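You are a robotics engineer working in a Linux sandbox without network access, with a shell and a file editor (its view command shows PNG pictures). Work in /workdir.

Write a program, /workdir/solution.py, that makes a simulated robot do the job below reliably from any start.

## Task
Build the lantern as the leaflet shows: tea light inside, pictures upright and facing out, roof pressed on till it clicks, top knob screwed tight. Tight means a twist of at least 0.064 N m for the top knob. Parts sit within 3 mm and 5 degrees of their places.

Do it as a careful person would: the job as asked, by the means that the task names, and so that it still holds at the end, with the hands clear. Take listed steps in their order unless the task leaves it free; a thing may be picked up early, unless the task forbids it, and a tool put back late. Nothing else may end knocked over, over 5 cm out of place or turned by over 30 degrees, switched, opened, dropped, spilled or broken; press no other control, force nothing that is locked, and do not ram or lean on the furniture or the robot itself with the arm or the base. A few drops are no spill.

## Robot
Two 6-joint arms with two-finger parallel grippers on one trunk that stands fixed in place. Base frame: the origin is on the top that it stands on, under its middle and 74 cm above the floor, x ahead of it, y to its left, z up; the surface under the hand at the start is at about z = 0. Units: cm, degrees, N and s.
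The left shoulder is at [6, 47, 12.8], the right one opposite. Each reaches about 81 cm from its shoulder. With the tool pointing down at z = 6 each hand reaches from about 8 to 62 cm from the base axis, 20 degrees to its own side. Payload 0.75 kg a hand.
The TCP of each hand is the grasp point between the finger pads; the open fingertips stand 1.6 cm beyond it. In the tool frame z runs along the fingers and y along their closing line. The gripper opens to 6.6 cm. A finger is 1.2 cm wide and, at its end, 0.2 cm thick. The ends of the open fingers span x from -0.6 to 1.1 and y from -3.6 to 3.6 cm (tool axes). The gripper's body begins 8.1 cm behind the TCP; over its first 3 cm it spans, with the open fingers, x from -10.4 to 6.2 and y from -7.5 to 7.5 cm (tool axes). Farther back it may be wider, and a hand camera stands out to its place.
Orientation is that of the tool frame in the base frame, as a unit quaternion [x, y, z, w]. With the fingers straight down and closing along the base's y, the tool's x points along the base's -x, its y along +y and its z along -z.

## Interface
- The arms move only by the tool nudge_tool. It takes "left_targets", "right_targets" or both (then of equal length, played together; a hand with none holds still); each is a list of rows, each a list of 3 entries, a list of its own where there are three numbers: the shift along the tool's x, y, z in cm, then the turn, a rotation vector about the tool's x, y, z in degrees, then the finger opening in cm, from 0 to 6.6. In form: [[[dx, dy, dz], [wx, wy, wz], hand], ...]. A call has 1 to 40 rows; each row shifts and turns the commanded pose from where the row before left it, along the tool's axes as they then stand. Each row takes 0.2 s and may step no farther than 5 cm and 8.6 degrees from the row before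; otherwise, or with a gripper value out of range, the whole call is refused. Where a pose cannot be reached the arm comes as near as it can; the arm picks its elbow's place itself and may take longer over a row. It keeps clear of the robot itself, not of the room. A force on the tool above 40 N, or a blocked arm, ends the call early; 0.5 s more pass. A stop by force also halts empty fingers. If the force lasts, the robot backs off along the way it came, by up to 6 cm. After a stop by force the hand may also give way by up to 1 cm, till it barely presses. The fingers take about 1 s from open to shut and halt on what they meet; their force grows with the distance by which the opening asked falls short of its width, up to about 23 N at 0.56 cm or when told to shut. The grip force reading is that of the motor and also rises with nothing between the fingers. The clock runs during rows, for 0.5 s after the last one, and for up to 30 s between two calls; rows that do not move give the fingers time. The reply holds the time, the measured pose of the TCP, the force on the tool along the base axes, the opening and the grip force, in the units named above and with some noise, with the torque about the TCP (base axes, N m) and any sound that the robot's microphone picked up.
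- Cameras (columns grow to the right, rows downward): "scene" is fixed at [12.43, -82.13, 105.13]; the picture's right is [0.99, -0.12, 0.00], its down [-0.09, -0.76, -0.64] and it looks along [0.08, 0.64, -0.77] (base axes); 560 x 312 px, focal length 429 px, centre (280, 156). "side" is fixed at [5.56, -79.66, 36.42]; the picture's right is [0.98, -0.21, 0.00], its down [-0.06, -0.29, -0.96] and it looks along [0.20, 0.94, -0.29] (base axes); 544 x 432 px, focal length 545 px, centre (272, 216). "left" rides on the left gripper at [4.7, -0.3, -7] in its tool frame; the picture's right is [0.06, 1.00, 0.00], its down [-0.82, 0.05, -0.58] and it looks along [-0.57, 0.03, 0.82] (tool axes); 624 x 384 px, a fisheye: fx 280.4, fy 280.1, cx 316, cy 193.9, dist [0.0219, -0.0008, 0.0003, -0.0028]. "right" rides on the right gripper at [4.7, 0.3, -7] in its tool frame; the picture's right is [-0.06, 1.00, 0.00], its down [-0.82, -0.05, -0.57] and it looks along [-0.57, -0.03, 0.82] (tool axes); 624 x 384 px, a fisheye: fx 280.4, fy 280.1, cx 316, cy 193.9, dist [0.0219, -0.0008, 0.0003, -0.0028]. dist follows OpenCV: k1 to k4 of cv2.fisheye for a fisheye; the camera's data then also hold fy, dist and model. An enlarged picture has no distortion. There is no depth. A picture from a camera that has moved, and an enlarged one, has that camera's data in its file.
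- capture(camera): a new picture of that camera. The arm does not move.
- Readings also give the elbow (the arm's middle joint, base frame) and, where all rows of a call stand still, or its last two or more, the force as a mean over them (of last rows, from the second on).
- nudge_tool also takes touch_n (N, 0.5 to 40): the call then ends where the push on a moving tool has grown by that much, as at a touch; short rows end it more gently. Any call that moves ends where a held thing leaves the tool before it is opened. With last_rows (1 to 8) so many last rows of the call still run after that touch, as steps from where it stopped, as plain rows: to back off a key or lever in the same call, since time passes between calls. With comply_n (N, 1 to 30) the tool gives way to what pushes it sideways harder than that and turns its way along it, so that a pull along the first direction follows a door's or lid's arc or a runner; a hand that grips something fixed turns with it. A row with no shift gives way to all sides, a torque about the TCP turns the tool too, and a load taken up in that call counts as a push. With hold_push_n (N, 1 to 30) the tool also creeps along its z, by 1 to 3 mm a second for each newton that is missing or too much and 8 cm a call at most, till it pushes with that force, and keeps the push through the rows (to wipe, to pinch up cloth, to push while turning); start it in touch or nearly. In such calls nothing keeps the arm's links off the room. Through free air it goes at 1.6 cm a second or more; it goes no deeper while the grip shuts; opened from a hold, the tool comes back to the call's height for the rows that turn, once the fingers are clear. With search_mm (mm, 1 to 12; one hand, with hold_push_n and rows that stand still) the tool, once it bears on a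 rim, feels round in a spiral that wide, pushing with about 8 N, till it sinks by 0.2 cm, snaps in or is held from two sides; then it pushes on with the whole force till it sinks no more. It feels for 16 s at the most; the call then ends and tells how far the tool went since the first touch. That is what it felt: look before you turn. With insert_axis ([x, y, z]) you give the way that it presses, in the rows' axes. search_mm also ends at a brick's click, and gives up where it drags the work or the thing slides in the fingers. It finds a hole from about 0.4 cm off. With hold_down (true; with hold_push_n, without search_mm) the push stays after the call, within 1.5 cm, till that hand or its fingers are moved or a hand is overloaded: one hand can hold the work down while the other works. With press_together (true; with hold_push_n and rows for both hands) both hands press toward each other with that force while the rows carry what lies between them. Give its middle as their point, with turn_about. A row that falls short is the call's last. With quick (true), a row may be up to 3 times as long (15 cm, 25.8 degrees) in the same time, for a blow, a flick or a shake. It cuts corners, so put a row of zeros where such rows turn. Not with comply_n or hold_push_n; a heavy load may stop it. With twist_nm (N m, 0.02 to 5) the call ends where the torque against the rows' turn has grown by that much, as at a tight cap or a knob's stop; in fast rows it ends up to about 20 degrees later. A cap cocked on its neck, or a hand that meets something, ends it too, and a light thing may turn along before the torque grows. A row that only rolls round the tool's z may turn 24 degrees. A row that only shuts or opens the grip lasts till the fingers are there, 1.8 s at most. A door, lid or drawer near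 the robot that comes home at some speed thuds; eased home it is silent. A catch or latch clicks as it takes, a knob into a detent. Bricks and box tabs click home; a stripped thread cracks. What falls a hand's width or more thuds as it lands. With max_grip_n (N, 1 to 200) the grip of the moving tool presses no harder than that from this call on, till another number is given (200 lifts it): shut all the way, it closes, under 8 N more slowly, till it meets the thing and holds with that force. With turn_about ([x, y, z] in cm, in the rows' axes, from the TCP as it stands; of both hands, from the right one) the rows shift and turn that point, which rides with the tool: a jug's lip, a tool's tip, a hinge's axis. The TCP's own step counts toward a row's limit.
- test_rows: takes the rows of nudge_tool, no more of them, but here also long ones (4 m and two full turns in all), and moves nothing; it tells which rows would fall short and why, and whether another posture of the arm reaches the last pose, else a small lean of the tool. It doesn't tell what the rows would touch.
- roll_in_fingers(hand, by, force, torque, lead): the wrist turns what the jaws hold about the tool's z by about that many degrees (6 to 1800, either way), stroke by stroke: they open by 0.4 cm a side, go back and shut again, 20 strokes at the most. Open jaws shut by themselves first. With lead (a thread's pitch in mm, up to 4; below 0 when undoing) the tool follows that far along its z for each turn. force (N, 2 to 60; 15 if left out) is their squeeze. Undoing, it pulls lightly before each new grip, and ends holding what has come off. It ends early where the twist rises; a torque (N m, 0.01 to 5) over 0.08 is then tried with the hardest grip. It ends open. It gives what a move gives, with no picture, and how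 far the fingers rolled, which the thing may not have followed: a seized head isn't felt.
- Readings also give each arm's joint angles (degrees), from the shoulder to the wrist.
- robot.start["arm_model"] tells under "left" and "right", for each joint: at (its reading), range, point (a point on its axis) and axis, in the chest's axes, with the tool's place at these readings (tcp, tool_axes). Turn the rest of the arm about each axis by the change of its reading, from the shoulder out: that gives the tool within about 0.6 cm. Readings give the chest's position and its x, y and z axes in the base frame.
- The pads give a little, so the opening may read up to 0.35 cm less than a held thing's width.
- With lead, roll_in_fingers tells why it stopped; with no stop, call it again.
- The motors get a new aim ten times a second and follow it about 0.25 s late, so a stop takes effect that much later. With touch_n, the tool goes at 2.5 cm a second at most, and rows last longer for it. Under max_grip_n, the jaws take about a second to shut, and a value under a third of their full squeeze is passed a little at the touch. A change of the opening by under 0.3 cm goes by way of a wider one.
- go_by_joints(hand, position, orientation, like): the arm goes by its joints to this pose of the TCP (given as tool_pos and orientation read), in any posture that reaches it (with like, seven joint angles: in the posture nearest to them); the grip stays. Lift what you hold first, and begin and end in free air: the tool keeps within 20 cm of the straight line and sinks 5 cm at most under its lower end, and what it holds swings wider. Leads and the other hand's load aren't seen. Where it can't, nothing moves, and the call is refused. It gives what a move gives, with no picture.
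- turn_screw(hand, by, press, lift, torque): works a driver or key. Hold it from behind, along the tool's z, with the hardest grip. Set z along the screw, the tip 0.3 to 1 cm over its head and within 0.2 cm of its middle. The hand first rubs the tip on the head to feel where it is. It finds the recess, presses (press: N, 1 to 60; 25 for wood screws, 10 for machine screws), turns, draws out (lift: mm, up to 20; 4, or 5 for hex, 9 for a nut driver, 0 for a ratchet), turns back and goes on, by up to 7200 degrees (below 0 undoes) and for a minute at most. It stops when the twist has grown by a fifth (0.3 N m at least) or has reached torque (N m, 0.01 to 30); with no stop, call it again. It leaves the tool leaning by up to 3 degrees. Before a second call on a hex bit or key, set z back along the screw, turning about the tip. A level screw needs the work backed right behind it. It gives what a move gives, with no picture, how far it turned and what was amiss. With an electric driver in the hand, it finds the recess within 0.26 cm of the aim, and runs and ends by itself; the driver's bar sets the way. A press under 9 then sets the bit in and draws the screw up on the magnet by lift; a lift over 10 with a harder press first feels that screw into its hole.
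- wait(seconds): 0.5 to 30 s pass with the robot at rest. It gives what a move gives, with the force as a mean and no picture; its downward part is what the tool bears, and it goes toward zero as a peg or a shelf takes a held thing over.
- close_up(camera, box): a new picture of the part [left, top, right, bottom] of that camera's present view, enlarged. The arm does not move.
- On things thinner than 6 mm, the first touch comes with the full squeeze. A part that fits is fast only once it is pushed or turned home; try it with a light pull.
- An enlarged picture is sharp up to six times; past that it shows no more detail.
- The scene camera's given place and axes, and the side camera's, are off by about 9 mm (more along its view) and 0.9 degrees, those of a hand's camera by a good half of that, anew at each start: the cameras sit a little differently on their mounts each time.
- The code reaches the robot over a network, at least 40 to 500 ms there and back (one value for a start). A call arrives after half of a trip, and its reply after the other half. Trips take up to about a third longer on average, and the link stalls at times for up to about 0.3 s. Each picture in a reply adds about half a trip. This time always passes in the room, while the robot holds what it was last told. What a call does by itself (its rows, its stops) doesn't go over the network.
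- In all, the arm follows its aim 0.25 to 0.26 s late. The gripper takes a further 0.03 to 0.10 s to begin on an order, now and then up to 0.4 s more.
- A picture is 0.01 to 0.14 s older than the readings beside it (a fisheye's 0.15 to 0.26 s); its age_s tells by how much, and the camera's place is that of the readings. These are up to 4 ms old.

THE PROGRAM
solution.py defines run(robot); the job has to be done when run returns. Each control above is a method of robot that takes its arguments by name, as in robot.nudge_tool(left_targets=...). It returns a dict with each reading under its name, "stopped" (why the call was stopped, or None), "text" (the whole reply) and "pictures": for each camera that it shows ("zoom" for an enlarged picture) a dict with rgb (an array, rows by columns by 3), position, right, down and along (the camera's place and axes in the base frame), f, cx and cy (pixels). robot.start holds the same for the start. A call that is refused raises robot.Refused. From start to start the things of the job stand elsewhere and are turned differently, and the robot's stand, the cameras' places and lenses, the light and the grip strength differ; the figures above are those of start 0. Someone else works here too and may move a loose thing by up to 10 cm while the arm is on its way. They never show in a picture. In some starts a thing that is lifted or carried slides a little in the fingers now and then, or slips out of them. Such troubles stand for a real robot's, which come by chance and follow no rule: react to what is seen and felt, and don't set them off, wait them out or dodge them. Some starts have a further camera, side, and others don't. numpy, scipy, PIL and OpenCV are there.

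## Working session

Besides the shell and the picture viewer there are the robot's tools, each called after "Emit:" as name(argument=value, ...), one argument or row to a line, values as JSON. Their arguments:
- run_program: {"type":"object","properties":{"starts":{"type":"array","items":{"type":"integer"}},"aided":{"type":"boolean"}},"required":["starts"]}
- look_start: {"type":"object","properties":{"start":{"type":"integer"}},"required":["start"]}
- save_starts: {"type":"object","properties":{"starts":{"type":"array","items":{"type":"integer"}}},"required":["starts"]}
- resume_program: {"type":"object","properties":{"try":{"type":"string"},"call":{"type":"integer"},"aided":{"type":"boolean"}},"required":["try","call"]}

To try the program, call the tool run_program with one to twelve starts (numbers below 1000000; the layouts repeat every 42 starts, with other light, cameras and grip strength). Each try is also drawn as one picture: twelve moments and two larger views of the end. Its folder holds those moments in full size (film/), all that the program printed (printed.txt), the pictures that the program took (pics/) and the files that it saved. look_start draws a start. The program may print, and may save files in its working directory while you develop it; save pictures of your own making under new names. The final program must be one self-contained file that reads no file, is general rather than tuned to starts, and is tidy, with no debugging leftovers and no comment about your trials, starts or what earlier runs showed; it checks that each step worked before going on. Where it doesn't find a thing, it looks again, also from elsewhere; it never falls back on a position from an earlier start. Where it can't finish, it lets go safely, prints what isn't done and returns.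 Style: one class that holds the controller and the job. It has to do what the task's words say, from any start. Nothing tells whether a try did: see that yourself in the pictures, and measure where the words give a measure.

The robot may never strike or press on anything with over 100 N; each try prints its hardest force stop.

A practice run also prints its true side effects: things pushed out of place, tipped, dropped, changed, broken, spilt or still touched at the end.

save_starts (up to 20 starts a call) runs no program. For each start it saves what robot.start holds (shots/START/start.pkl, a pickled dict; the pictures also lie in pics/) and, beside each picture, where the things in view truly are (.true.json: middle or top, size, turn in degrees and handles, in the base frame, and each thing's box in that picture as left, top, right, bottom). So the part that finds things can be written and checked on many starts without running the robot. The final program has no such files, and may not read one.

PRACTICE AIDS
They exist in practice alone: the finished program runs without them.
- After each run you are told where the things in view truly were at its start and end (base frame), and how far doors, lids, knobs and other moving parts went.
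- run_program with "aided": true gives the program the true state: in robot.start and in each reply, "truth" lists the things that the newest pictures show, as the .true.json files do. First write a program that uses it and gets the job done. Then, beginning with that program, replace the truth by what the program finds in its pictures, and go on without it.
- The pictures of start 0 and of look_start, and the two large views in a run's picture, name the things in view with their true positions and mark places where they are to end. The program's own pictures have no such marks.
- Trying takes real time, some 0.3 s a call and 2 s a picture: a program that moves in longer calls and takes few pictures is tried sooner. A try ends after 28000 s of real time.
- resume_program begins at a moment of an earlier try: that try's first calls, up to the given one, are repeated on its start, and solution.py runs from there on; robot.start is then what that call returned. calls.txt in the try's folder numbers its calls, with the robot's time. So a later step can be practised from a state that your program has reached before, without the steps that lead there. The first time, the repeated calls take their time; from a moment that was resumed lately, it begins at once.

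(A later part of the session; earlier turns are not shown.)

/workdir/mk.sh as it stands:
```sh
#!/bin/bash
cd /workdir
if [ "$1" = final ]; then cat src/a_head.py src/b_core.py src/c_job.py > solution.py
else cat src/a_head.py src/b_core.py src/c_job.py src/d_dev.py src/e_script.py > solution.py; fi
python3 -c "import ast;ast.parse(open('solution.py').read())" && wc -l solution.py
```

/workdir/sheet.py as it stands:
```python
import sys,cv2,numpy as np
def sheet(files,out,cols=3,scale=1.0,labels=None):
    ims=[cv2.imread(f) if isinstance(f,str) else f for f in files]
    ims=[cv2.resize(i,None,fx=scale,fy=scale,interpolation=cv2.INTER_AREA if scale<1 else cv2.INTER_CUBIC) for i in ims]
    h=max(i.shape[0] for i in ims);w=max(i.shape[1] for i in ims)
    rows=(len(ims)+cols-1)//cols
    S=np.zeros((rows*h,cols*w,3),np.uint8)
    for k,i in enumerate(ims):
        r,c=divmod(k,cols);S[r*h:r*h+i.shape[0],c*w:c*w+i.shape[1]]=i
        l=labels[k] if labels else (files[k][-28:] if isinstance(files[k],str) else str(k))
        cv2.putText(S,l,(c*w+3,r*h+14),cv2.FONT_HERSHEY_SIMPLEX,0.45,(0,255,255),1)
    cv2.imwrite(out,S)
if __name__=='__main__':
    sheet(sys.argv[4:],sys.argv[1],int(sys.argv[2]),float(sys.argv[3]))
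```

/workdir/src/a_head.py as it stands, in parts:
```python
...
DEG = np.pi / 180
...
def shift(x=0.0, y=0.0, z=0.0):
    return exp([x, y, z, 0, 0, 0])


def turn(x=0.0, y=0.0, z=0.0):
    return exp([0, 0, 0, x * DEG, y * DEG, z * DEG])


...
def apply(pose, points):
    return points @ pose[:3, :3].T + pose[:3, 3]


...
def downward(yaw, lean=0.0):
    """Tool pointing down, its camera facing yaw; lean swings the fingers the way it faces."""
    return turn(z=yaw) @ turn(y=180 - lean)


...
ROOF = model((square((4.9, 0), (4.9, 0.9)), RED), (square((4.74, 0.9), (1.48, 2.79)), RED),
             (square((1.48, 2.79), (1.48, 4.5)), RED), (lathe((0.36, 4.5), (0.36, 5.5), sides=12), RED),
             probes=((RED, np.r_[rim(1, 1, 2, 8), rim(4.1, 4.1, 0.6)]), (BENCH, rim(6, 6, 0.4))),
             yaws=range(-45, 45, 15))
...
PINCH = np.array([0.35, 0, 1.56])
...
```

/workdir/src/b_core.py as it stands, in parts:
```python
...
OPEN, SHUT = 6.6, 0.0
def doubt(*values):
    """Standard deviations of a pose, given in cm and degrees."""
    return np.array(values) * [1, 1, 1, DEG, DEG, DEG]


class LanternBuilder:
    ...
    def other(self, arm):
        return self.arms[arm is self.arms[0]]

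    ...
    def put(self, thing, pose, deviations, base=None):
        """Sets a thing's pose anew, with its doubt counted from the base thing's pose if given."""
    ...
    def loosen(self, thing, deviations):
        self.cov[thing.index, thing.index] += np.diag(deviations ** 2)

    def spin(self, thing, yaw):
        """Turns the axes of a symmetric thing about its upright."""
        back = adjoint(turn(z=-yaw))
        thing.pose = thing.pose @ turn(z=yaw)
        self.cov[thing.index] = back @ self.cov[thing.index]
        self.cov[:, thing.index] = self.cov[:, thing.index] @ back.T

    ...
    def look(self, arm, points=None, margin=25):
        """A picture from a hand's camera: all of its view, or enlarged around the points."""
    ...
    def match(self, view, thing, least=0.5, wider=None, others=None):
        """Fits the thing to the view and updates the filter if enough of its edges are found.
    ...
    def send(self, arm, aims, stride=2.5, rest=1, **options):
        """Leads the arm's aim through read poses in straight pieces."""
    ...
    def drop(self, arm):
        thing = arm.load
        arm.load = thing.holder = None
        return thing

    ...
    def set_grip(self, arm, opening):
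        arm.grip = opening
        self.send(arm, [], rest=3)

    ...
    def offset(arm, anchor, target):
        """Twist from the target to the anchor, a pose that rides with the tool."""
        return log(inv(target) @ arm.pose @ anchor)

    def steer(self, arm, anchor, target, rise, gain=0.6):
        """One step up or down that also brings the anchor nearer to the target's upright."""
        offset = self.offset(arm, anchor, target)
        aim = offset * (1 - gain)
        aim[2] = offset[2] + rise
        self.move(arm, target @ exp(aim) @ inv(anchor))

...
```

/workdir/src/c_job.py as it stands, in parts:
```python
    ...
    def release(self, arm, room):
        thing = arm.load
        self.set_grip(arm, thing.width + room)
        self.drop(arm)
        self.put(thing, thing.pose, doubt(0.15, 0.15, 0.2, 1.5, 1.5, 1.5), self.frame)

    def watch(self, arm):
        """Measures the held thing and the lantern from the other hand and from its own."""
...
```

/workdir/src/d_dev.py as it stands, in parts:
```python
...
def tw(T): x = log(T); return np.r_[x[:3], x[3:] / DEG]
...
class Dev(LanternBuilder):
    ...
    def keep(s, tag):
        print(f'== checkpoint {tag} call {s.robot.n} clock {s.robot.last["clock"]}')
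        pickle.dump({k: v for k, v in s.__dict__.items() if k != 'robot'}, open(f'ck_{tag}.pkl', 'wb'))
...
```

Emit:
resume_program(
  try="021_start0",
  call=352,
)

```text
start 0: the program ran to its end; ended at 587 s after 62 calls; force stops 0; side effects: ln finial is still touched; picture: runs/022_start0/film.png
truly, at the start (base frame, cm): electric tea light middle [20.2, 13.3, 2.0], turned -21.0 degrees; picture panel middle [29.5, 25.0, 4.4], turned -90.0 degrees; picture panel middle [29.5, 15.0, 4.4], turned -90.0 degrees; picture panel middle [29.5, -15.0, 4.4], turned -90.0 degrees; picture panel middle [29.5, -25.0, 4.4], turned -90.0 degrees; lantern roof middle [19.6, 35.7, 2.8], turned -87.0 degrees; top knob middle [21.4, -32.0, 1.7], turned -175.0 degrees; lantern frame middle [24.5, 0.0, 5.1], turned -90.0 degrees; leaflet middle [56.3, -7.1, 13.3], turned -93.0 degrees
truly, at the end (base frame, cm): picture panel middle [24.5, 3.7, 5.8], turned 180.0 degrees; picture panel middle [24.6, -3.8, 5.8], turned 0.0 degrees; picture panel middle [20.7, 0.0, 5.8], turned -90.0 degrees; lantern roof middle [24.5, 0.0, 11.9], turned 0.0 degrees; top knob middle [24.5, 0.0, 15.7], turned 69.0 degrees; lantern frame middle [24.5, 0.0, 5.1], turned -90.0 degrees; leaflet middle [56.3, -7.1, 13.3], turned -93.0 degrees
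lag [-0.04  0.04  0.37] F [-0.6, 0.3, 0.7] T [-0.11, 0.2, 0.04] 2.48
roll [392] off [0.25 0.01 0.62] roll 4.3 aimroll 0.9 lag [ 0.17 -0.03  0.35] F [-1.6, -1.4, 1.5] T [-0.24, 0.06, 0.04] 2.48
roll [393] off [ 0.12 -0.11  0.61] roll 74.4 aimroll 0.8 lag [ 0.19 -0.08  0.36] F [-3.4, -5.9, -0.3] T [0.23, 0.06, 0.03] 2.48
roll [394] off [ 0.02 -0.01  0.55] roll 144.4 aimroll 0.8 lag [ 0.14 -0.17  0.42] F [1.0, 3.7, 0.8] T [-0.01, 0.27, 0.01] 2.48
seen [396] off [0.04 0.04 0.6 ] roll 144.4 aimroll 0.8 lag [ 0.14 -0.17  0.42] F [1.0, 3.7, 0.8] T [-0.01, 0.27, 0.01] 2.48
   in hand [  -0.2    -0.01    1.24   -0.62 -178.86   -2.84]
open [397] off [-0.05 -0.01  0.6 ] roll 144.7 aimroll 0.5 lag [ 0.12 -0.08  0.42] F [-2.0, -6.6, -1.9] T [0.26, 0.01, 0.02] 3.6
back [399] off [ 0.13 -0.1   0.74] roll -135.0 aimroll 0.0 lag [-0.19 -0.09  0.24] F [2.7, 6.3, 3.0] T [-0.2, 0.1, 0.01] 3.6
shut [400] off [ 0.12 -0.08  0.74] roll -135.5 aimroll 0.5 lag [-0.17 -0.09  0.24] F [0.3, 1.4, 1.2] T [0.1, -0.17, -0.02] 2.48
seen [402] off [ 0.05 -0.03  0.59] roll -135.5 aimroll 0.5 lag [-0.17 -0.09  0.24] F [0.3, 1.4, 1.2] T [0.1, -0.17, -0.02] 2.48
   in hand [  -0.27   -0.03    1.46   -0.72 -179.99   -1.52]
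roll [403] off [0.29 0.03 0.54] roll -65.7 aimroll 0.7 lag [-0.09 -0.02  0.23] F [-0.7, -2.5, 2.5] T [0.09, 0.17, 0.04] 2.49
roll [404] off [ 0.37 -0.04  0.54] roll 4.3 aimroll 0.9 lag [ 0.13 -0.07  0.22] F [1.7, 3.2, 2.5] T [-0.21, -0.05, 0.04] 2.49
roll [405] off [ 0.16 -0.19  0.49] roll 74.3 aimroll 0.9 lag [ 0.17 -0.12  0.27] F [-2.9, -5.2, -0.5] T [0.14, 0.05, 0.03] 2.49
roll [406] off [-0.02 -0.04  0.42] roll 144.4 aimroll 0.8 lag [ 0.13 -0.2   0.34] F [-0.2, 1.7, 1.3] T [-0.02, 0.25, 0.02] 2.49
seen [408] off [0.05 0.04 0.52] roll 144.4 aimroll 0.8 lag [ 0.13 -0.2   0.34] F [-0.2, 1.7, 1.3] T [-0.02, 0.25, 0.02] 2.49
   in hand [  -0.26   -0.02    1.43   -0.75 -179.06   -3.33]
open [409] off [-0.01 -0.02  0.5 ] roll 144.6 aimroll 0.5 lag [ 0.09 -0.13  0.36] F [0.6, 1.3, -0.3] T [0.17, 0.04, 0.0] 3.55
back [411] off [ 0.08 -0.    0.58] roll -135.5 aimroll 0.5 lag [-0.15 -0.1   0.22] F [2.0, 4.5, 3.6] T [-0.2, 0.09, 0.02] 3.55
shut [412] off [ 0.07 -0.04  0.57] roll -135.4 aimroll 0.4 lag [-0.18 -0.08  0.23] F [-1.7, -4.4, 0.0] T [0.25, 0.04, 0.02] 2.5
seen [414] off [ 0.06 -0.02  0.52] roll -135.4 aimroll 0.4 lag [-0.18 -0.08  0.23] F [-1.7, -4.4, 0.0] T [0.25, 0.04, 0.02] 2.5
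   in hand [ -0.29  -0.01   1.55   1.   179.92   1.44]
calls 414 pictures 20 cpu 8 clock 586.7
```

```bash
cd /workdir && cat runs/022_start0/printed.txt | cut -c1-230
```

```text
ease [353] off [ 0.05 -0.01  0.89] roll -5.1 aimroll 0.1 lag [ 0.08 -0.05 -0.22] F [-5.3, -11.8, -1.1] T [0.34, 0.02, -0.02] 2.5
roll [354] off [ 0.05 -0.02  0.82] roll 24.5 aimroll 0.6 lag [ 0.03 -0.03 -0.22] F [-2.1, -6.0, 2.2] T [-0.04, -0.07, 0.02] 2.5
roll [355] off [ 0.07 -0.01  0.78] roll 54.4 aimroll 0.6 lag [ 0.   -0.01 -0.21] F [-4.3, -8.9, -0.9] T [0.12, -0.14, 0.0] 2.5
roll [356] off [ 0.13 -0.02  0.76] roll 84.7 aimroll 0.4 lag [-0.02 -0.01 -0.2 ] F [1.5, 4.9, 9.6] T [-0.29, 0.23, 0.01] 2.5
roll [357] off [ 0.2  -0.01  0.74] roll 114.7 aimroll 0.3 lag [ 0.   -0.03 -0.19] F [2.4, 6.1, 9.4] T [-0.41, 0.28, 0.03] 2.5
roll [358] off [0.3  0.02 0.73] roll 144.7 aimroll 0.4 lag [ 0.05 -0.1  -0.19] F [0.1, 2.2, 8.6] T [-0.15, 0.21, 0.04] 2.5
seen [360] off [ 0.15 -0.    0.83] roll 144.7 aimroll 0.4 lag [ 0.05 -0.1  -0.19] F [0.1, 2.2, 8.6] T [-0.15, 0.21, 0.04] 2.5
   in hand [   0.12   -0.      1.58   -0.35 -179.94   -0.9 ]
open [361] off [ 0.16 -0.08  0.69] roll 144.9 aimroll 0.2 lag [-0.02 -0.09 -0.05] F [-3.6, -6.8, -1.4] T [0.12, 0.04, 0.02] 3.59
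back [363] off [ 0.22 -0.34  0.42] roll -134.6 aimroll -0.4 lag [-0.11 -0.03  0.16] F [-2.5, -5.4, -2.0] T [0.01, 0.0, 0.0] 3.59
shut [364] off [ 0.21 -0.33  0.43] roll -134.9 aimroll -0.1 lag [-0.1  -0.02  0.15] F [-4.5, -12.7, -0.3] T [0.24, -0.03, 0.0] 2.48
seen [366] off [ 0.05 -0.01  0.86] roll -134.9 aimroll -0.1 lag [-0.1  -0.02  0.15] F [-4.5, -12.7, -0.3] T [0.24, -0.03, 0.0] 2.48
   in hand [  -0.18    0.      1.28    0.44 -179.91   -1.06]
roll [367] off [ 0.21 -0.03  0.76] roll -65.2 aimroll 0.2 lag [-0.07 -0.01  0.16] F [-2.9, -8.6, 0.5] T [0.18, 0.06, 0.02] 2.47
roll [368] off [ 0.29 -0.01  0.76] roll 4.6 aimroll 0.6 lag [ 0.14 -0.08  0.15] F [-3.2, -6.0, 0.6] T [0.0, 0.08, 0.03] 2.47
roll [369] off [ 0.16 -0.1   0.7 ] roll 74.5 aimroll 0.7 lag [ 0.18 -0.11  0.2 ] F [-1.3, -1.5, 1.7] T [-0.02, 0.1, 0.05] 2.47
roll [370] off [ 0.01 -0.07  0.65] roll 144.5 aimroll 0.7 lag [ 0.12 -0.13  0.25] F [0.9, 3.6, 2.4] T [-0.14, 0.29, 0.06] 2.47
seen [372] off [0.09 0.03 0.79] roll 144.5 aimroll 0.7 lag [ 0.12 -0.13  0.25] F [0.9, 3.6, 2.4] T [-0.14, 0.29, 0.06] 2.47
   in hand [  -0.17   -0.01    1.24    0.55 -179.48   -0.62]
open [373] off [ 0.08 -0.14  0.8 ] roll 144.6 aimroll 0.4 lag [-0.04 -0.06  0.24] F [-1.1, -2.4, -0.1] T [0.16, 0.03, 0.02] 3.56
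back [375] off [ 0.06 -0.07  0.73] roll -134.8 aimroll -0.2 lag [-0.1  -0.04  0.22] F [-0.8, -4.4, -1.4] T [0.19, 0.03, -0.02] 3.56
shut [376] off [ 0.05 -0.11  0.73] roll -134.8 aimroll -0.2 lag [-0.13 -0.02  0.22] F [-1.9, -4.2, -0.8] T [0.25, 0.01, 0.02] 2.5
seen [378] off [ 0.06 -0.02  0.79] roll -134.8 aimroll -0.2 lag [-0.13 -0.02  0.22] F [-1.9, -4.2, -0.8] T [0.25, 0.01, 0.02] 2.5
   in hand [ -0.23  -0.01   1.3   -0.51 179.82   1.05]
roll [379] off [0.25 0.02 0.72] roll -65.6 aimroll 0.6 lag [-0.06 -0.    0.2 ] F [-4.5, -8.0, -1.0] T [0.23, 0.02, 0.05] 2.5
roll [380] off [ 0.36 -0.01  0.72] roll 4.8 aimroll 0.5 lag [ 0.15 -0.09  0.19] F [-1.8, -1.3, 3.5] T [0.02, 0.02, 0.02] 2.5
roll [381] off [ 0.18 -0.17  0.67] roll 74.6 aimroll 0.6 lag [ 0.15 -0.12  0.23] F [-2.9, -5.0, -0.1] T [0.2, 0.04, 0.04] 2.5
roll [382] off [-0.03 -0.09  0.62] roll 144.6 aimroll 0.5 lag [ 0.1  -0.13  0.29] F [0.1, 1.4, 0.6] T [-0.09, 0.2, 0.06] 2.5
seen [384] off [0.04 0.05 0.72] roll 144.6 aimroll 0.5 lag [ 0.1  -0.13  0.29] F [0.1, 1.4, 0.6] T [-0.09, 0.2, 0.06] 2.5
   in hand [  -0.21   -0.02    1.25    0.32 -178.89   -3.63]
open [385] off [ 0.03 -0.03  0.7 ] roll 144.6 aimroll 0.5 lag [ 0.04 -0.09  0.31] F [0.0, 0.9, 0.7] T [0.09, 0.04, 0.02] 3.57
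back [387] off [ 0.05 -0.01  0.6 ] roll -135.0 aimroll -0.1 lag [-0.1  -0.04  0.36] F [2.4, 4.7, 1.7] T [-0.1, 0.11, -0.01] 3.57
shut [388] off [ 0.05 -0.02  0.6 ] roll -135.2 aimroll 0.1 lag [-0.11 -0.04  0.36] F [0.6, -0.1, 0.1] T [0.31, -0.03, -0.06] 2.48
seen [390] off [ 0.06 -0.02  0.7 ] roll -135.2 aimroll 0.1 lag [-0.11 -0.04  0.36] F [0.6, -0.1, 0.1] T [0.31, -0.03, -0.06] 2.48
   in hand [  -0.2    -0.02    1.25    0.02 -179.91   -1.44]
roll [391] off [0.18 0.01 0.61] roll -65.6 aimroll 0.6 lag [-0.04  0.04  0.37] F [-0.6, 0.3, 0.7] T [-0.11, 0.2, 0.04] 2.48
roll [392] off [0.25 0.01 0.62] roll 4.3 aimroll 0.9 lag [ 0.17 -0.03  0.35] F [-1.6, -1.4, 1.5] T [-0.24, 0.06, 0.04] 2.48
roll [393] off [ 0.12 -0.11  0.61] roll 74.4 aimroll 0.8 lag [ 0.19 -0.08  0.36] F [-3.4, -5.9, -0.3] T [0.23, 0.06, 0.03] 2.48
roll [394] off [ 0.02 -0.01  0.55] roll 144.4 aimroll 0.8 lag [ 0.14 -0.17  0.42] F [1.0, 3.7, 0.8] T [-0.01, 0.27, 0.01] 2.48
seen [396] off [0.04 0.04 0.6 ] roll 144.4 aimroll 0.8 lag [ 0.14 -0.17  0.42] F [1.0, 3.7, 0.8] T [-0.01, 0.27, 0.01] 2.48
   in hand [  -0.2    -0.01    1.24   -0.62 -178.86   -2.84]
open [397] off [-0.05 -0.01  0.6 ] roll 144.7 aimroll 0.5 lag [ 0.12 -0.08  0.42] F [-2.0, -6.6, -1.9] T [0.26, 0.01, 0.02] 3.6
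back [399] off [ 0.13 -0.1   0.74] roll -135.0 aimroll 0.0 lag [-0.19 -0.09  0.24] F [2.7, 6.3, 3.0] T [-0.2, 0.1, 0.01] 3.6
shut [400] off [ 0.12 -0.08  0.74] roll -135.5 aimroll 0.5 lag [-0.17 -0.09  0.24] F [0.3, 1.4, 1.2] T [0.1, -0.17, -0.02] 2.48
seen [402] off [ 0.05 -0.03  0.59] roll -135.5 aimroll 0.5 lag [-0.17 -0.09  0.24] F [0.3, 1.4, 1.2] T [0.1, -0.17, -0.02] 2.48
   in hand [  -0.27   -0.03    1.46   -0.72 -179.99   -1.52]
roll [403] off [0.29 0.03 0.54] roll -65.7 aimroll 0.7 lag [-0.09 -0.02  0.23] F [-0.7, -2.5, 2.5] T [0.09, 0.17, 0.04] 2.49
roll [404] off [ 0.37 -0.04  0.54] roll 4.3 aimroll 0.9 lag [ 0.13 -0.07  0.22] F [1.7, 3.2, 2.5] T [-0.21, -0.05, 0.04] 2.49
roll [405] off [ 0.16 -0.19  0.49] roll 74.3 aimroll 0.9 lag [ 0.17 -0.12  0.27] F [-2.9, -5.2, -0.5] T [0.14, 0.05, 0.03] 2.49
roll [406] off [-0.02 -0.04  0.42] roll 144.4 aimroll 0.8 lag [ 0.13 -0.2   0.34] F [-0.2, 1.7, 1.3] T [-0.02, 0.25, 0.02] 2.49
seen [408] off [0.05 0.04 0.52] roll 144.4 aimroll 0.8 lag [ 0.13 -0.2   0.34] F [-0.2, 1.7, 1.3] T [-0.02, 0.25, 0.02] 2.49
   in hand [  -0.26   -0.02    1.43   -0.75 -179.06   -3.33]
open [409] off [-0.01 -0.02  0.5 ] roll 144.6 aimroll 0.5 lag [ 0.09 -0.13  0.36] F [0.6, 1.3, -0.3] T [0.17, 0.04, 0.0] 3.55
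back [411] off [ 0.08 -0.    0.58] roll -135.5 aimroll 0.5 lag [-0.15 -0.1   0.22] F [2.0, 4.5, 3.6] T [-0.2, 0.09, 0.02] 3.55
shut [412] off [ 0.07 -0.04  0.57] roll -135.4 aimroll 0.4 lag [-0.18 -0.08  0.23] F [-1.7, -4.4, 0.0] T [0.25, 0.04, 0.02] 2.5
seen [414] off [ 0.06 -0.02  0.52] roll -135.4 aimroll 0.4 lag [-0.18 -0.08  0.23] F [-1.7, -4.4, 0.0] T [0.25, 0.04, 0.02] 2.5
   in hand [ -0.29  -0.01   1.55   1.   179.92   1.44]
calls 414 pictures 20 cpu 8 clock 586.7
```

```bash
cd /workdir && cat > src/e_script.py <<'EOF'
RESUME = ('/workdir/runs/021_start0/ck_knobtouch.pkl', 352)
def script(s):
    arm = s.arms[1]; thing = s.knob; seat = thing.seat; Dev.quiet = True
    def st(tag):
        r = s.robot.last; o = s.offset(arm, thing.in_hand, s.frame.pose @ seat)
        print(tag, f'[{s.robot.n}] off', o[:3], 'roll', round(arm.angles[5] / DEG, 1), 'aimroll', round(tw(inv(arm.read) @ arm.aim)[5], 2), 'lag', (arm.aim - arm.read)[:3, 3], 'F', r['right_wrist_force'], 'T', r['right_wrist_torque'], arm.opening)
    def roll(by):
        s.send(arm, [arm.aim @ turn(z=by * k / 4) for k in (1, 2, 3, 4)])
    twist = lambda: tw(inv(arm.read) @ arm.aim)[5]
    s.send(arm, [shift(z=0.4) @ arm.aim]); st('ease')
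    for stroke in range(14):
        near = s.offset(arm, thing.in_hand, s.frame.pose @ seat)[2] < 0.25
        if near: s.keep(f'near{stroke}')
        while arm.angles[5] < 135 * DEG:
            roll(8 if near else 140 if stroke else 150); st('roll')
            if twist() > 1.8: break
        if twist() > 1.8:
            s.keep('tight')
            for k in range(20): roll(2); st('tight')
            s.watch(arm); st('seen')
            return
        s.loosen(thing, doubt(.05, .05, .1, 1, 1, 1)); s.watch(arm); st('seen'); print('   in hand', tw(thing.in_hand))
        s.release(arm, 1.2); st('open')
        roll(-140); roll(-140); st('back')
        yaw = tw(inv(thing.pose) @ arm.pose @ turn(y=180))[5]; s.spin(thing, yaw)
        grip = shift(z=0.35) @ downward(0) @ shift(0, 0, -PINCH[2])
        for k in range(2):
            view = s.look(arm, apply(s.roof.pose, ROOF.corners)); s.match(view, s.roof); s.match(view, thing, 0.4)
            for j in range(2):
                s.steer(arm, inv(grip), thing.pose, -0.6 * s.offset(arm, inv(grip), thing.pose)[2])
        print('   grip off', s.offset(arm, inv(grip), thing.pose)[:3])
        s.set_grip(arm, SHUT); arm.load, thing.holder = thing, arm; s.put(thing, thing.pose, doubt(.1, .1, .1, 1, 1, 1)); st('shut')
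EOF
./mk.sh
```

```text
1164 solution.py
```

Emit:
resume_program(
  try="021_start0",
  call=352,
)

```text
start 0: the program ran to its end; ended at 676 s after 113 calls; force stops 0; side effects: ln finial is still touched; picture: runs/023_start0/film.png
truly, at the start (base frame, cm): electric tea light middle [20.2, 13.3, 2.0], turned -21.0 degrees; picture panel middle [29.5, 25.0, 4.4], turned -90.0 degrees; picture panel middle [29.5, 15.0, 4.4], turned -90.0 degrees; picture panel middle [29.5, -15.0, 4.4], turned -90.0 degrees; picture panel middle [29.5, -25.0, 4.4], turned -90.0 degrees; lantern roof middle [19.6, 35.7, 2.8], turned -87.0 degrees; top knob middle [21.4, -32.0, 1.7], turned -175.0 degrees; lantern frame middle [24.5, 0.0, 5.1], turned -90.0 degrees; leaflet middle [56.3, -7.1, 13.3], turned -93.0 degrees
truly, at the end (base frame, cm): picture panel middle [24.5, 4.5, 5.8], turned -180.0 degrees; picture panel middle [24.6, -3.1, 6.7], turned 0.0 degrees; picture panel middle [20.7, 0.7, 6.3], turned -90.0 degrees; lantern roof middle [24.6, 1.4, 12.3], turned 0.0 degrees; top knob middle [24.6, 1.9, 15.9], turned -105.0 degrees; lantern frame middle [24.6, 0.6, 5.6], turned -90.0 degrees; leaflet middle [56.3, -7.1, 13.3], turned -93.0 degrees
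[1.6, 4.5, -0.7] T [0.15, -0.02, 0.05] 2.48
roll [438] off [-0.02  0.07  0.56] roll 145.5 aimroll 0.54 lag [-0.09 -0.06  1.05] F [1.2, 1.6, -4.9] T [0.2, -0.06, 0.07] 2.47
seen [440] off [0.04 0.02 0.45] roll 145.5 aimroll 0.54 lag [-0.09 -0.06  1.05] F [1.2, 1.6, -4.9] T [0.2, -0.06, 0.07] 2.47
   in hand [   0.03   -0.01    1.4     0.14 -179.82    0.67]
open [441] off [0.05 0.05 0.5 ] roll 145.9 aimroll 0.22 lag [-0.06 -0.08  1.01] F [1.1, 3.5, -1.9] T [0.07, -0.07, 0.04] 3.81
back [443] off [-0.06 -0.06  0.71] roll -133.3 aimroll -0.51 lag [-0.11  0.    0.88] F [0.4, 1.4, -1.8] T [-0.01, -0.08, 0.0] 3.81
   grip off [-0.03 -0.03  0.24]
shut [450] off [ 0.04 -0.07  0.38] roll -133.0 aimroll -0.04 lag [-0.18 -0.01  0.33] F [0.4, 2.3, 1.4] T [-0.1, 0.21, 0.03] 2.47
roll [451] off [ 0.18 -0.08  0.31] roll 6.7 aimroll 0.35 lag [-0.2   0.04  0.35] F [-1.2, -3.8, -0.2] T [0.19, -0.04, 0.02] 2.47
roll [452] off [-0.03 -0.16  0.28] roll 146.9 aimroll 0.23 lag [-0.11  0.06  0.38] F [-3.5, -6.6, -0.6] T [0.19, -0.05, 0.03] 2.44
seen [454] off [ 0.04 -0.02  0.24] roll 146.9 aimroll 0.23 lag [-0.11  0.06  0.38] F [-3.5, -6.6, -0.6] T [0.19, -0.05, 0.03] 2.44
   in hand [  -0.07   -0.01    2.2     0.54 -179.44   -0.12]
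open [455] off [ 0.05 -0.01  0.25] roll 146.9 aimroll 0.23 lag [-0.11  0.05  0.37] F [-0.4, -0.9, 0.2] T [-0.14, 0.12, -0.01] 3.73
back [457] off [0.12 0.03 0.2 ] roll -132.8 aimroll -0.03 lag [-0.14 -0.07  0.4 ] F [-0.1, 0.1, 1.3] T [-0.04, -0.08, -0.04] 3.73
   grip off [0.05 0.01 0.12]
shut [464] off [ 0.04 -0.07  0.28] roll -132.9 aimroll -0.25 lag [-0.03 -0.08 -0.01] F [-3.7, -7.0, 0.8] T [-0.05, -0.16, 0.0] 2.47
  [465] nudge_tool: stopped in row 22 (right hand): the held thing left the tool; the commanded pose is now the measured one stopped in row 22 (right hand): the held thing left the tool; the commanded pose is now the measured one
Traceback (most recent call last):
  File "solution.py", line 1127, in run
    script(s)
    ~~~~~~^^^
  File "solution.py", line 1147, in script
    roll(8 if near else 140 if stroke else 150); st('roll')
    ~~~~^^^^^^^^^^^^^^^^^^^^^^^^^^^^^^^^^^^^^^^
  File "solution.py", line 1140, in roll
    s.send(arm, [arm.aim @ turn(z=by * k / 4) for k in (1, 2, 3, 4)])
    ~~~~~~^^^^^^^^^^^^^^^^^^^^^^^^^^^^^^^^^^^^^^^^^^^^^^^^^^^^^^^^^^^
  File "solution.py", line 765, in send
    raise RuntimeError(f"the {lost.name} left the fingers")
RuntimeError: the top knob left the fingers

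calls 465 pictures 32 cpu 9 clock 676.5
```

```bash
cd /workdir && grep -v "^open\|^back\|^shut" runs/023_start0/printed.txt | cut -c1-170
```

```text
ease [353] off [ 0.04 -0.    0.9 ] roll -5.1 aimroll 0.15 lag [ 0.09 -0.04 -0.23] F [-6.1, -11.9, -1.9] T [0.38, 0.04, 0.0] 2.47
roll [354] off [ 0.25 -0.01  0.75] roll 144.7 aimroll 0.39 lag [ 0.04 -0.05 -0.2 ] F [0.9, 5.4, 8.7] T [-0.13, -0.06, 0.05] 2.47
seen [356] off [ 0.13 -0.02  0.82] roll 144.7 aimroll 0.39 lag [ 0.04 -0.05 -0.2 ] F [0.9, 5.4, 8.7] T [-0.13, -0.06, 0.05] 2.47
   in hand [   0.13   -0.      1.59   -0.39 -179.61   -1.04]
   grip off [ 0.02  0.04 -0.17]
roll [367] off [ 0.1  -0.11  1.1 ] roll 4.8 aimroll 0.06 lag [-0.14 -0.06  0.63] F [0.9, 1.8, -1.5] T [-0.13, 0.16, 0.05] 2.5
roll [368] off [ 0.18 -0.1   1.05] roll 144.5 aimroll 0.34 lag [-0.18 -0.08  0.68] F [2.1, 3.4, -1.3] T [-0.13, -0.02, 0.04] 2.5
   m[370] l f720 roof      NO sup 0.38 n 215 chi 40 [ 0.09 -0.01  0.11  0.01  0.13  0.14]
seen [370] off [ 0.12 -0.1   1.01] roll 144.5 aimroll 0.34 lag [-0.18 -0.08  0.68] F [2.1, 3.4, -1.3] T [-0.13, -0.02, 0.04] 2.5
   in hand [  0.01   0.     1.68  -1.01 179.98   0.65]
   grip off [ 0.01  0.08 -0.12]
roll [381] off [ 0.05 -0.03  0.96] roll 5.7 aimroll 0.12 lag [-0.21  0.01  1.09] F [1.9, 4.2, 0.4] T [-0.1, 0.07, 0.04] 2.49
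roll [382] off [ 0.04 -0.04  1.01] roll 145.7 aimroll 0.16 lag [-0.21 -0.02  1.03] F [-0.6, 2.0, -3.3] T [-0.26, -0.04, 0.03] 2.49
   m[384] l f720 roof      NO sup 0.50 n 210 chi 28 [ 0.01 -0.06  0.1   0.11 -0.08  0.09]
seen [384] off [ 0.07 -0.04  0.93] roll 145.7 aimroll 0.16 lag [-0.21 -0.02  1.03] F [-0.6, 2.0, -3.3] T [-0.26, -0.04, 0.03] 2.49
   in hand [ -0.02  -0.01   1.74  -0.89 179.98   0.68]
   grip off [0.03 0.04 0.22]
roll [395] off [ 0.12 -0.08  0.66] roll 5.4 aimroll 0.1 lag [-0.19  0.02  0.28] F [-2.9, -7.8, 0.1] T [0.14, -0.19, 0.06] 2.47
roll [396] off [ 0.21 -0.07  0.62] roll 145.1 aimroll 0.47 lag [-0.12 -0.07  0.32] F [5.2, 11.2, 8.0] T [-0.24, 0.01, 0.05] 2.47
seen [398] off [ 0.12 -0.03  0.56] roll 145.1 aimroll 0.47 lag [-0.12 -0.07  0.32] F [5.2, 11.2, 8.0] T [-0.24, 0.01, 0.05] 2.47
   in hand [ -0.    -0.     2.42  -0.48 179.79   0.33]
   grip off [-0.07  0.02  0.05]
roll [409] off [ 0.04 -0.2   0.53] roll 4.2 aimroll 0.57 lag [-0.05 -0.06 -0.05] F [-3.1, -8.6, 1.0] T [0.25, -0.15, 0.04] 2.46
roll [410] off [-0.05  0.01  0.48] roll 144.2 aimroll 0.56 lag [-0.01 -0.1   0.  ] F [1.2, 5.2, 3.9] T [-0.09, 0.02, 0.03] 2.47
seen [412] off [0.09 0.01 0.5 ] roll 144.2 aimroll 0.56 lag [-0.01 -0.1   0.  ] F [1.2, 5.2, 3.9] T [-0.09, 0.02, 0.03] 2.47
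   in hand [  -0.06   -0.      1.96    0.45 -179.51   -0.41]
   grip off [-0.05 -0.    0.06]
roll [423] off [ 0.11 -0.06  0.47] roll 4.2 aimroll 0.13 lag [-0.23 -0.03  0.11] F [-0.6, -2.6, 1.7] T [0.0, -0.18, 0.04] 2.52
roll [424] off [ 0.06 -0.03  0.39] roll 144.0 aimroll 0.36 lag [-0.2  -0.04  0.19] F [1.1, 1.3, 1.4] T [0.15, -0.23, 0.03] 2.52
seen [426] off [ 0.08 -0.01  0.38] roll 144.0 aimroll 0.36 lag [-0.2  -0.04  0.19] F [1.1, 1.3, 1.4] T [0.15, -0.23, 0.03] 2.52
   in hand [  -0.04   -0.01    2.07    0.52 -179.43   -0.2 ]
   grip off [ 0.01  0.02 -0.56]
roll [437] off [-0.08 -0.05  0.53] roll 5.9 aimroll 0.18 lag [-0.11 -0.07  1.09] F [1.6, 4.5, -0.7] T [0.15, -0.02, 0.05] 2.48
roll [438] off [-0.02  0.07  0.56] roll 145.5 aimroll 0.54 lag [-0.09 -0.06  1.05] F [1.2, 1.6, -4.9] T [0.2, -0.06, 0.07] 2.47
seen [440] off [0.04 0.02 0.45] roll 145.5 aimroll 0.54 lag [-0.09 -0.06  1.05] F [1.2, 1.6, -4.9] T [0.2, -0.06, 0.07] 2.47
   in hand [   0.03   -0.01    1.4     0.14 -179.82    0.67]
   grip off [-0.03 -0.03  0.24]
roll [451] off [ 0.18 -0.08  0.31] roll 6.7 aimroll 0.35 lag [-0.2   0.04  0.35] F [-1.2, -3.8, -0.2] T [0.19, -0.04, 0.02] 2.47
roll [452] off [-0.03 -0.16  0.28] roll 146.9 aimroll 0.23 lag [-0.11  0.06  0.38] F [-3.5, -6.6, -0.6] T [0.19, -0.05, 0.03] 2.44
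seen [454] off [ 0.04 -0.02  0.24] roll 146.9 aimroll 0.23 lag [-0.11  0.06  0.38] F [-3.5, -6.6, -0.6] T [0.19, -0.05, 0.03] 2.44
   in hand [  -0.07   -0.01    2.2     0.54 -179.44   -0.12]
   grip off [0.05 0.01 0.12]
  [465] nudge_tool: stopped in row 22 (right hand): the held thing left the tool; the commanded pose is now the measured one stopped in row 22 (right hand): the held thin
Traceback (most recent call last):
  File "solution.py", line 1127, in run
    script(s)
    ~~~~~~^^^
  File "solution.py", line 1147, in script
    roll(8 if near else 140 if stroke else 150); st('roll')
    ~~~~^^^^^^^^^^^^^^^^^^^^^^^^^^^^^^^^^^^^^^^
  File "solution.py", line 1140, in roll
    s.send(arm, [arm.aim @ turn(z=by * k / 4) for k in (1, 2, 3, 4)])
    ~~~~~~^^^^^^^^^^^^^^^^^^^^^^^^^^^^^^^^^^^^^^^^^^^^^^^^^^^^^^^^^^^
  File "solution.py", line 765, in send
    raise RuntimeError(f"the {lost.name} left the fingers")
RuntimeError: the top knob left the fingers

calls 465 pictures 32 cpu 9 clock 676.5
```

View /workdir/runs/023_start0/film.png

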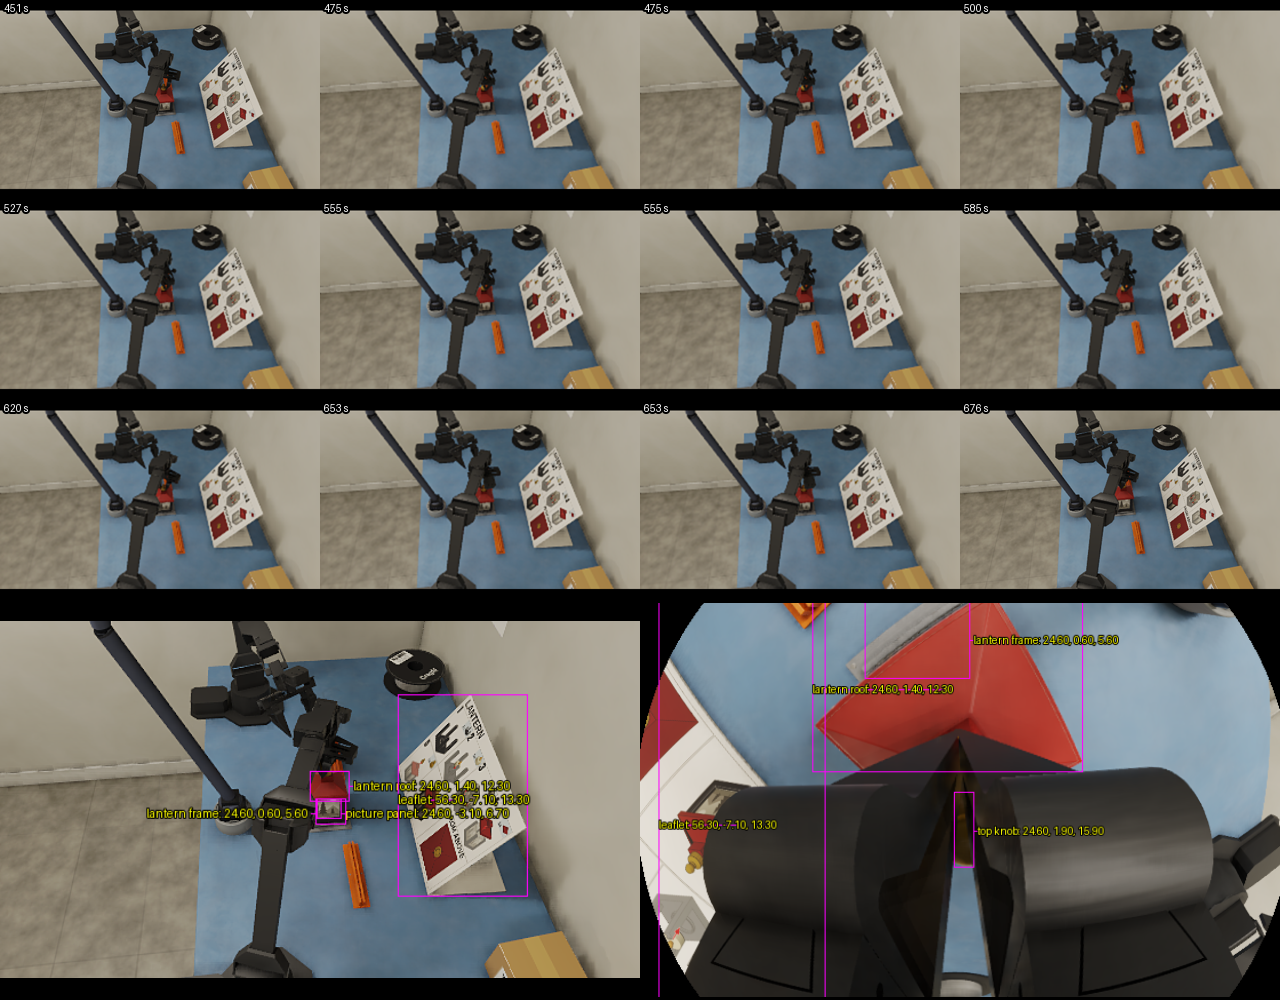

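```bash
cd /workdir && ls runs/023_start0/ov | tr '\n' ' '; python3 sheet.py tmp/a.jpg 3 0.8 runs/023_start0/ov/0369* runs/023_start0/ov/0370* runs/023_start0/ov/0398* runs/023_start0/ov/0454* runs/023_start0/ov/0458* runs/023_start0/ov/0461*
```

```text
0355_right.jpg 0356_left.jpg 0360_right.jpg 0363_right.jpg 0369_right.jpg 0370_left.jpg 0374_right.jpg 0377_right.jpg 0383_right.jpg 0384_left.jpg 0388_right.jpg 0391_right.jpg 0397_right.jpg 0398_left.jpg 0402_right.jpg 0405_right.jpg 0411_right.jpg 0412_left.jpg 0416_right.jpg 0419_right.jpg 0425_right.jpg 0426_left.jpg 0430_right.jpg 0433_right.jpg 0439_right.jpg 0440_left.jpg 0444_right.jpg 0447_right.jpg 0453_right.jpg 0454_left.jpg 0458_right.jpg 0461_right.jpg 
```

View /workdir/tmp/a.jpg

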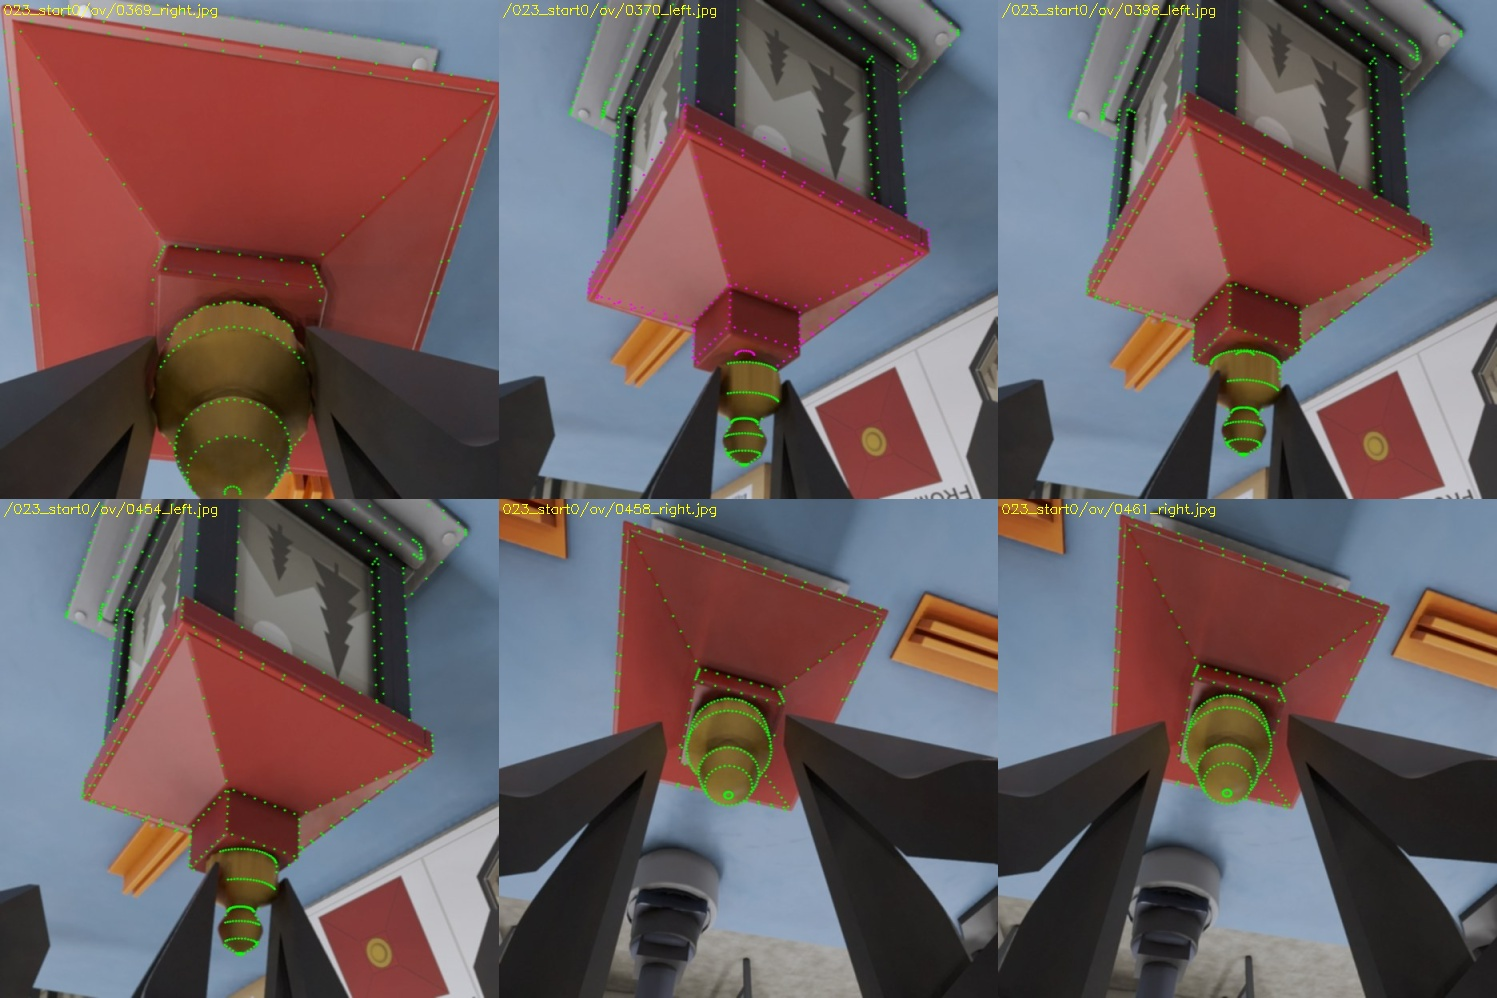

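```bash
cd /workdir && cat > src/e_script.py <<'EOF'
RESUME = ('/workdir/runs/021_start0/ck_knobtouch.pkl', 352)
def script(s):
    arm = s.arms[1]; thing = s.knob; seat = thing.seat; Dev.quiet = True
    anchor = shift(0.15, 0, PINCH[2]) @ turn(y=180)
    target = lambda: s.roof.pose @ shift(z=4.8)
    def err():
        a = inv(target()) @ arm.pose @ anchor
        return a[:3, 3], a[:2, 2] / DEG
    def st(tag):
        r = s.robot.last
        print(tag, f'[{s.robot.n}] off', *err(), 'roll', round(arm.angles[5] / DEG, 1), 'aimroll', round(twist(), 2), 'lag', (arm.aim - arm.read)[:3, 3], 'F', r['right_wrist_force'], 'T', r['right_wrist_torque'], arm.opening)
    def roll(by, fix=np.zeros(3)):
        n = int(abs(by) / 7) + 1
        s.send(arm, [shift(*fix * k / n) @ arm.aim @ shift(0.15) @ turn(z=by * k / n) @ shift(-0.15) for k in range(1, n + 1)])
    twist = lambda: tw(inv(arm.read) @ arm.aim)[5]
    s.send(arm, [shift(z=0.6) @ arm.aim]); st('ease'); s.drop(arm); s.put(thing, thing.pose, doubt(.1, .1, .1, 1, 1, 1), s.roof)
    total = 0
    for stroke in range(14):
        near = total > 1800
        if near: s.keep(f'near{stroke}')
        while arm.angles[5] < 135 * DEG:
            by = 4 if near else 140 if stroke else 150
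            roll(by); total += by; st(f'roll {total}')
            if twist() > 1.8: break
        if twist() > 1.8:
            s.keep('tight')
            for k in range(12): roll(1.5); st('tight')
            s.set_grip(arm, 4); st('open'); s.robot.capture(camera='left'); print([t for t in s.robot.truth if 'knob' in str(t)])
            return
        s.set_grip(arm, 4)
        for k in range(2):
            roll(-140, -0.5 * target()[:3, :3] @ err()[0]); st('back')
            for cam in (arm, s.other(arm)):
                view = s.look(cam, apply(s.roof.pose, np.r_[ROOF.corners, [[0, 0, 8]]]), 10); s.match(view, s.roof)
                s.loosen(thing, doubt(.02, .02, .1, .2, .2, 0)); s.match(view, thing, 0.4)
            st('seen'); print('     knob', tw(inv(s.roof.pose) @ thing.pose))
        s.set_grip(arm, SHUT); st('shut')
EOF
./mk.sh
```

```text
1169 solution.py
```

Emit:
resume_program(
  try="021_start0",
  call=352,
  aided=true,
)

```text
start 0: the program ran to its end; ended at 522 s after 31 calls; force stops 0; side effects: ln roof is still touched; picture: runs/024_start0/film.png
truly, at the start (base frame, cm): electric tea light middle [20.2, 13.3, 2.0], turned -21.0 degrees; picture panel middle [29.5, 25.0, 4.4], turned -90.0 degrees; picture panel middle [29.5, 15.0, 4.4], turned -90.0 degrees; picture panel middle [29.5, -15.0, 4.4], turned -90.0 degrees; picture panel middle [29.5, -25.0, 4.4], turned -90.0 degrees; lantern roof middle [19.6, 35.7, 2.8], turned -87.0 degrees; top knob middle [21.4, -32.0, 1.7], turned -175.0 degrees; lantern frame middle [24.5, 0.0, 5.1], turned -90.0 degrees; leaflet middle [56.3, -7.1, 13.3], turned -93.0 degrees
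truly, at the end (base frame, cm): picture panel middle [24.2, 4.3, 5.9], turned 180.0 degrees; picture panel middle [24.2, -3.3, 6.6], turned 0.0 degrees; picture panel middle [20.4, 0.5, 6.1], turned -90.0 degrees; lantern roof middle [24.1, 1.0, 12.4], turned 0.0 degrees; top knob middle [23.9, 1.4, 16.4], turned -126.0 degrees; lantern frame middle [24.3, 0.4, 5.6], turned -90.0 degrees; leaflet middle [56.3, -7.1, 13.3], turned -93.0 degrees
02 70.25]
back [369] off [ 0.2   0.04 -0.23] [-0.02  0.8 ] roll -134.4 aimroll -0.48 lag [-0.4   0.    0.56] F [1.2, 2.1, -0.5] T [0.08, 0.04, -0.02] 4.04
seen [371] off [ 0.16  0.05 -0.16] [-0.49  0.81] roll -134.4 aimroll -0.48 lag [-0.4   0.    0.56] F [1.2, 2.1, -0.5] T [0.08, 0.04, -0.02] 4.04
     knob [ 0.03 -0.01  5.28  0.02  0.1  70.26]
shut [372] off [ 0.3   0.11 -0.07] [-0.65  0.55] roll -134.6 aimroll -0.45 lag [-0.54 -0.05  0.47] F [2.1, 3.5, -0.2] T [0.28, -0.04, -0.05] 2.45
roll 570 [373] off [-0.18 -0.1  -0.1 ] [0.12 1.15] roll 4.1 aimroll 1.1 lag [-0.03  0.14  0.44] F [-4.9, -10.9, 0.0] T [-0.11, 0.14, 0.16] 2.42
roll 710 [374] off [-0.18  0.34 -0.15] [-0.11  0.25] roll 144.7 aimroll 0.63 lag [-0.02 -0.28  0.47] F [4.9, 11.5, 3.9] T [0.05, 0.28, 0.06] 2.43
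back [376] off [ 0.19 -0.15  0.32] [-0.32  0.57] roll 5.2 aimroll -0.27 lag [-0.38  0.1   0.13] F [1.7, 0.8, 2.2] T [-0.2, 0.05, 0.01] 4.04
seen [378] off [ 0.2  -0.14  0.39] [-0.2   0.43] roll 5.2 aimroll -0.27 lag [-0.38  0.1   0.13] F [1.7, 0.8, 2.2] T [-0.2, 0.05, 0.01] 4.04
     knob [-0.03 -0.04  5.06 -0.02  0.02 70.01]
back [379] off [ 0.18 -0.06 -0.23] [-0.11  0.89] roll -134.9 aimroll -0.01 lag [-0.46  0.06  0.5 ] F [2.1, 6.3, 1.3] T [-0.14, -0.07, -0.03] 4.04
seen [381] off [ 0.23 -0.07 -0.18] [-0.56  0.93] roll -134.9 aimroll -0.01 lag [-0.46  0.06  0.5 ] F [2.1, 6.3, 1.3] T [-0.14, -0.07, -0.03] 4.04
     knob [ 0.01 -0.01  5.18  0.08  0.16 69.98]
shut [382] off [ 0.27 -0.09 -0.17] [-0.55  0.92] roll -134.6 aimroll -0.35 lag [-0.5   0.08  0.49] F [1.2, 1.7, 0.5] T [0.03, 0.01, -0.05] 3.21
  [383] nudge_tool: stopped in row 11 (right hand): the held thing left the tool; the commanded pose is now the measured one stopped in row 11 (right hand): the held thing left the tool; the commanded pose is now the measured one
Traceback (most recent call last):
  File "solution.py", line 1127, in run
    script(s)
    ~~~~~~^^^
  File "solution.py", line 1155, in script
    roll(by); total += by; st(f'roll {total}')
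    ~~~~^^^^
  File "solution.py", line 1146, in roll
    s.send(arm, [shift(*fix * k / n) @ arm.aim @ shift(0.15) @ turn(z=by * k / n) @ shift(-0.15) for k in range(1, n + 1)])
    ~~~~~~^^^^^^^^^^^^^^^^^^^^^^^^^^^^^^^^^^^^^^^^^^^^^^^^^^^^^^^^^^^^^^^^^^^^^^^^^^^^^^^^^^^^^^^^^^^^^^^^^^^^^^^^^^^^^^^^^
  File "solution.py", line 767, in send
    raise RuntimeError(f"the {arm.name} arm was stopped")
RuntimeError: the right arm was stopped

calls 383 pictures 12 cpu 2 clock 521.5
```

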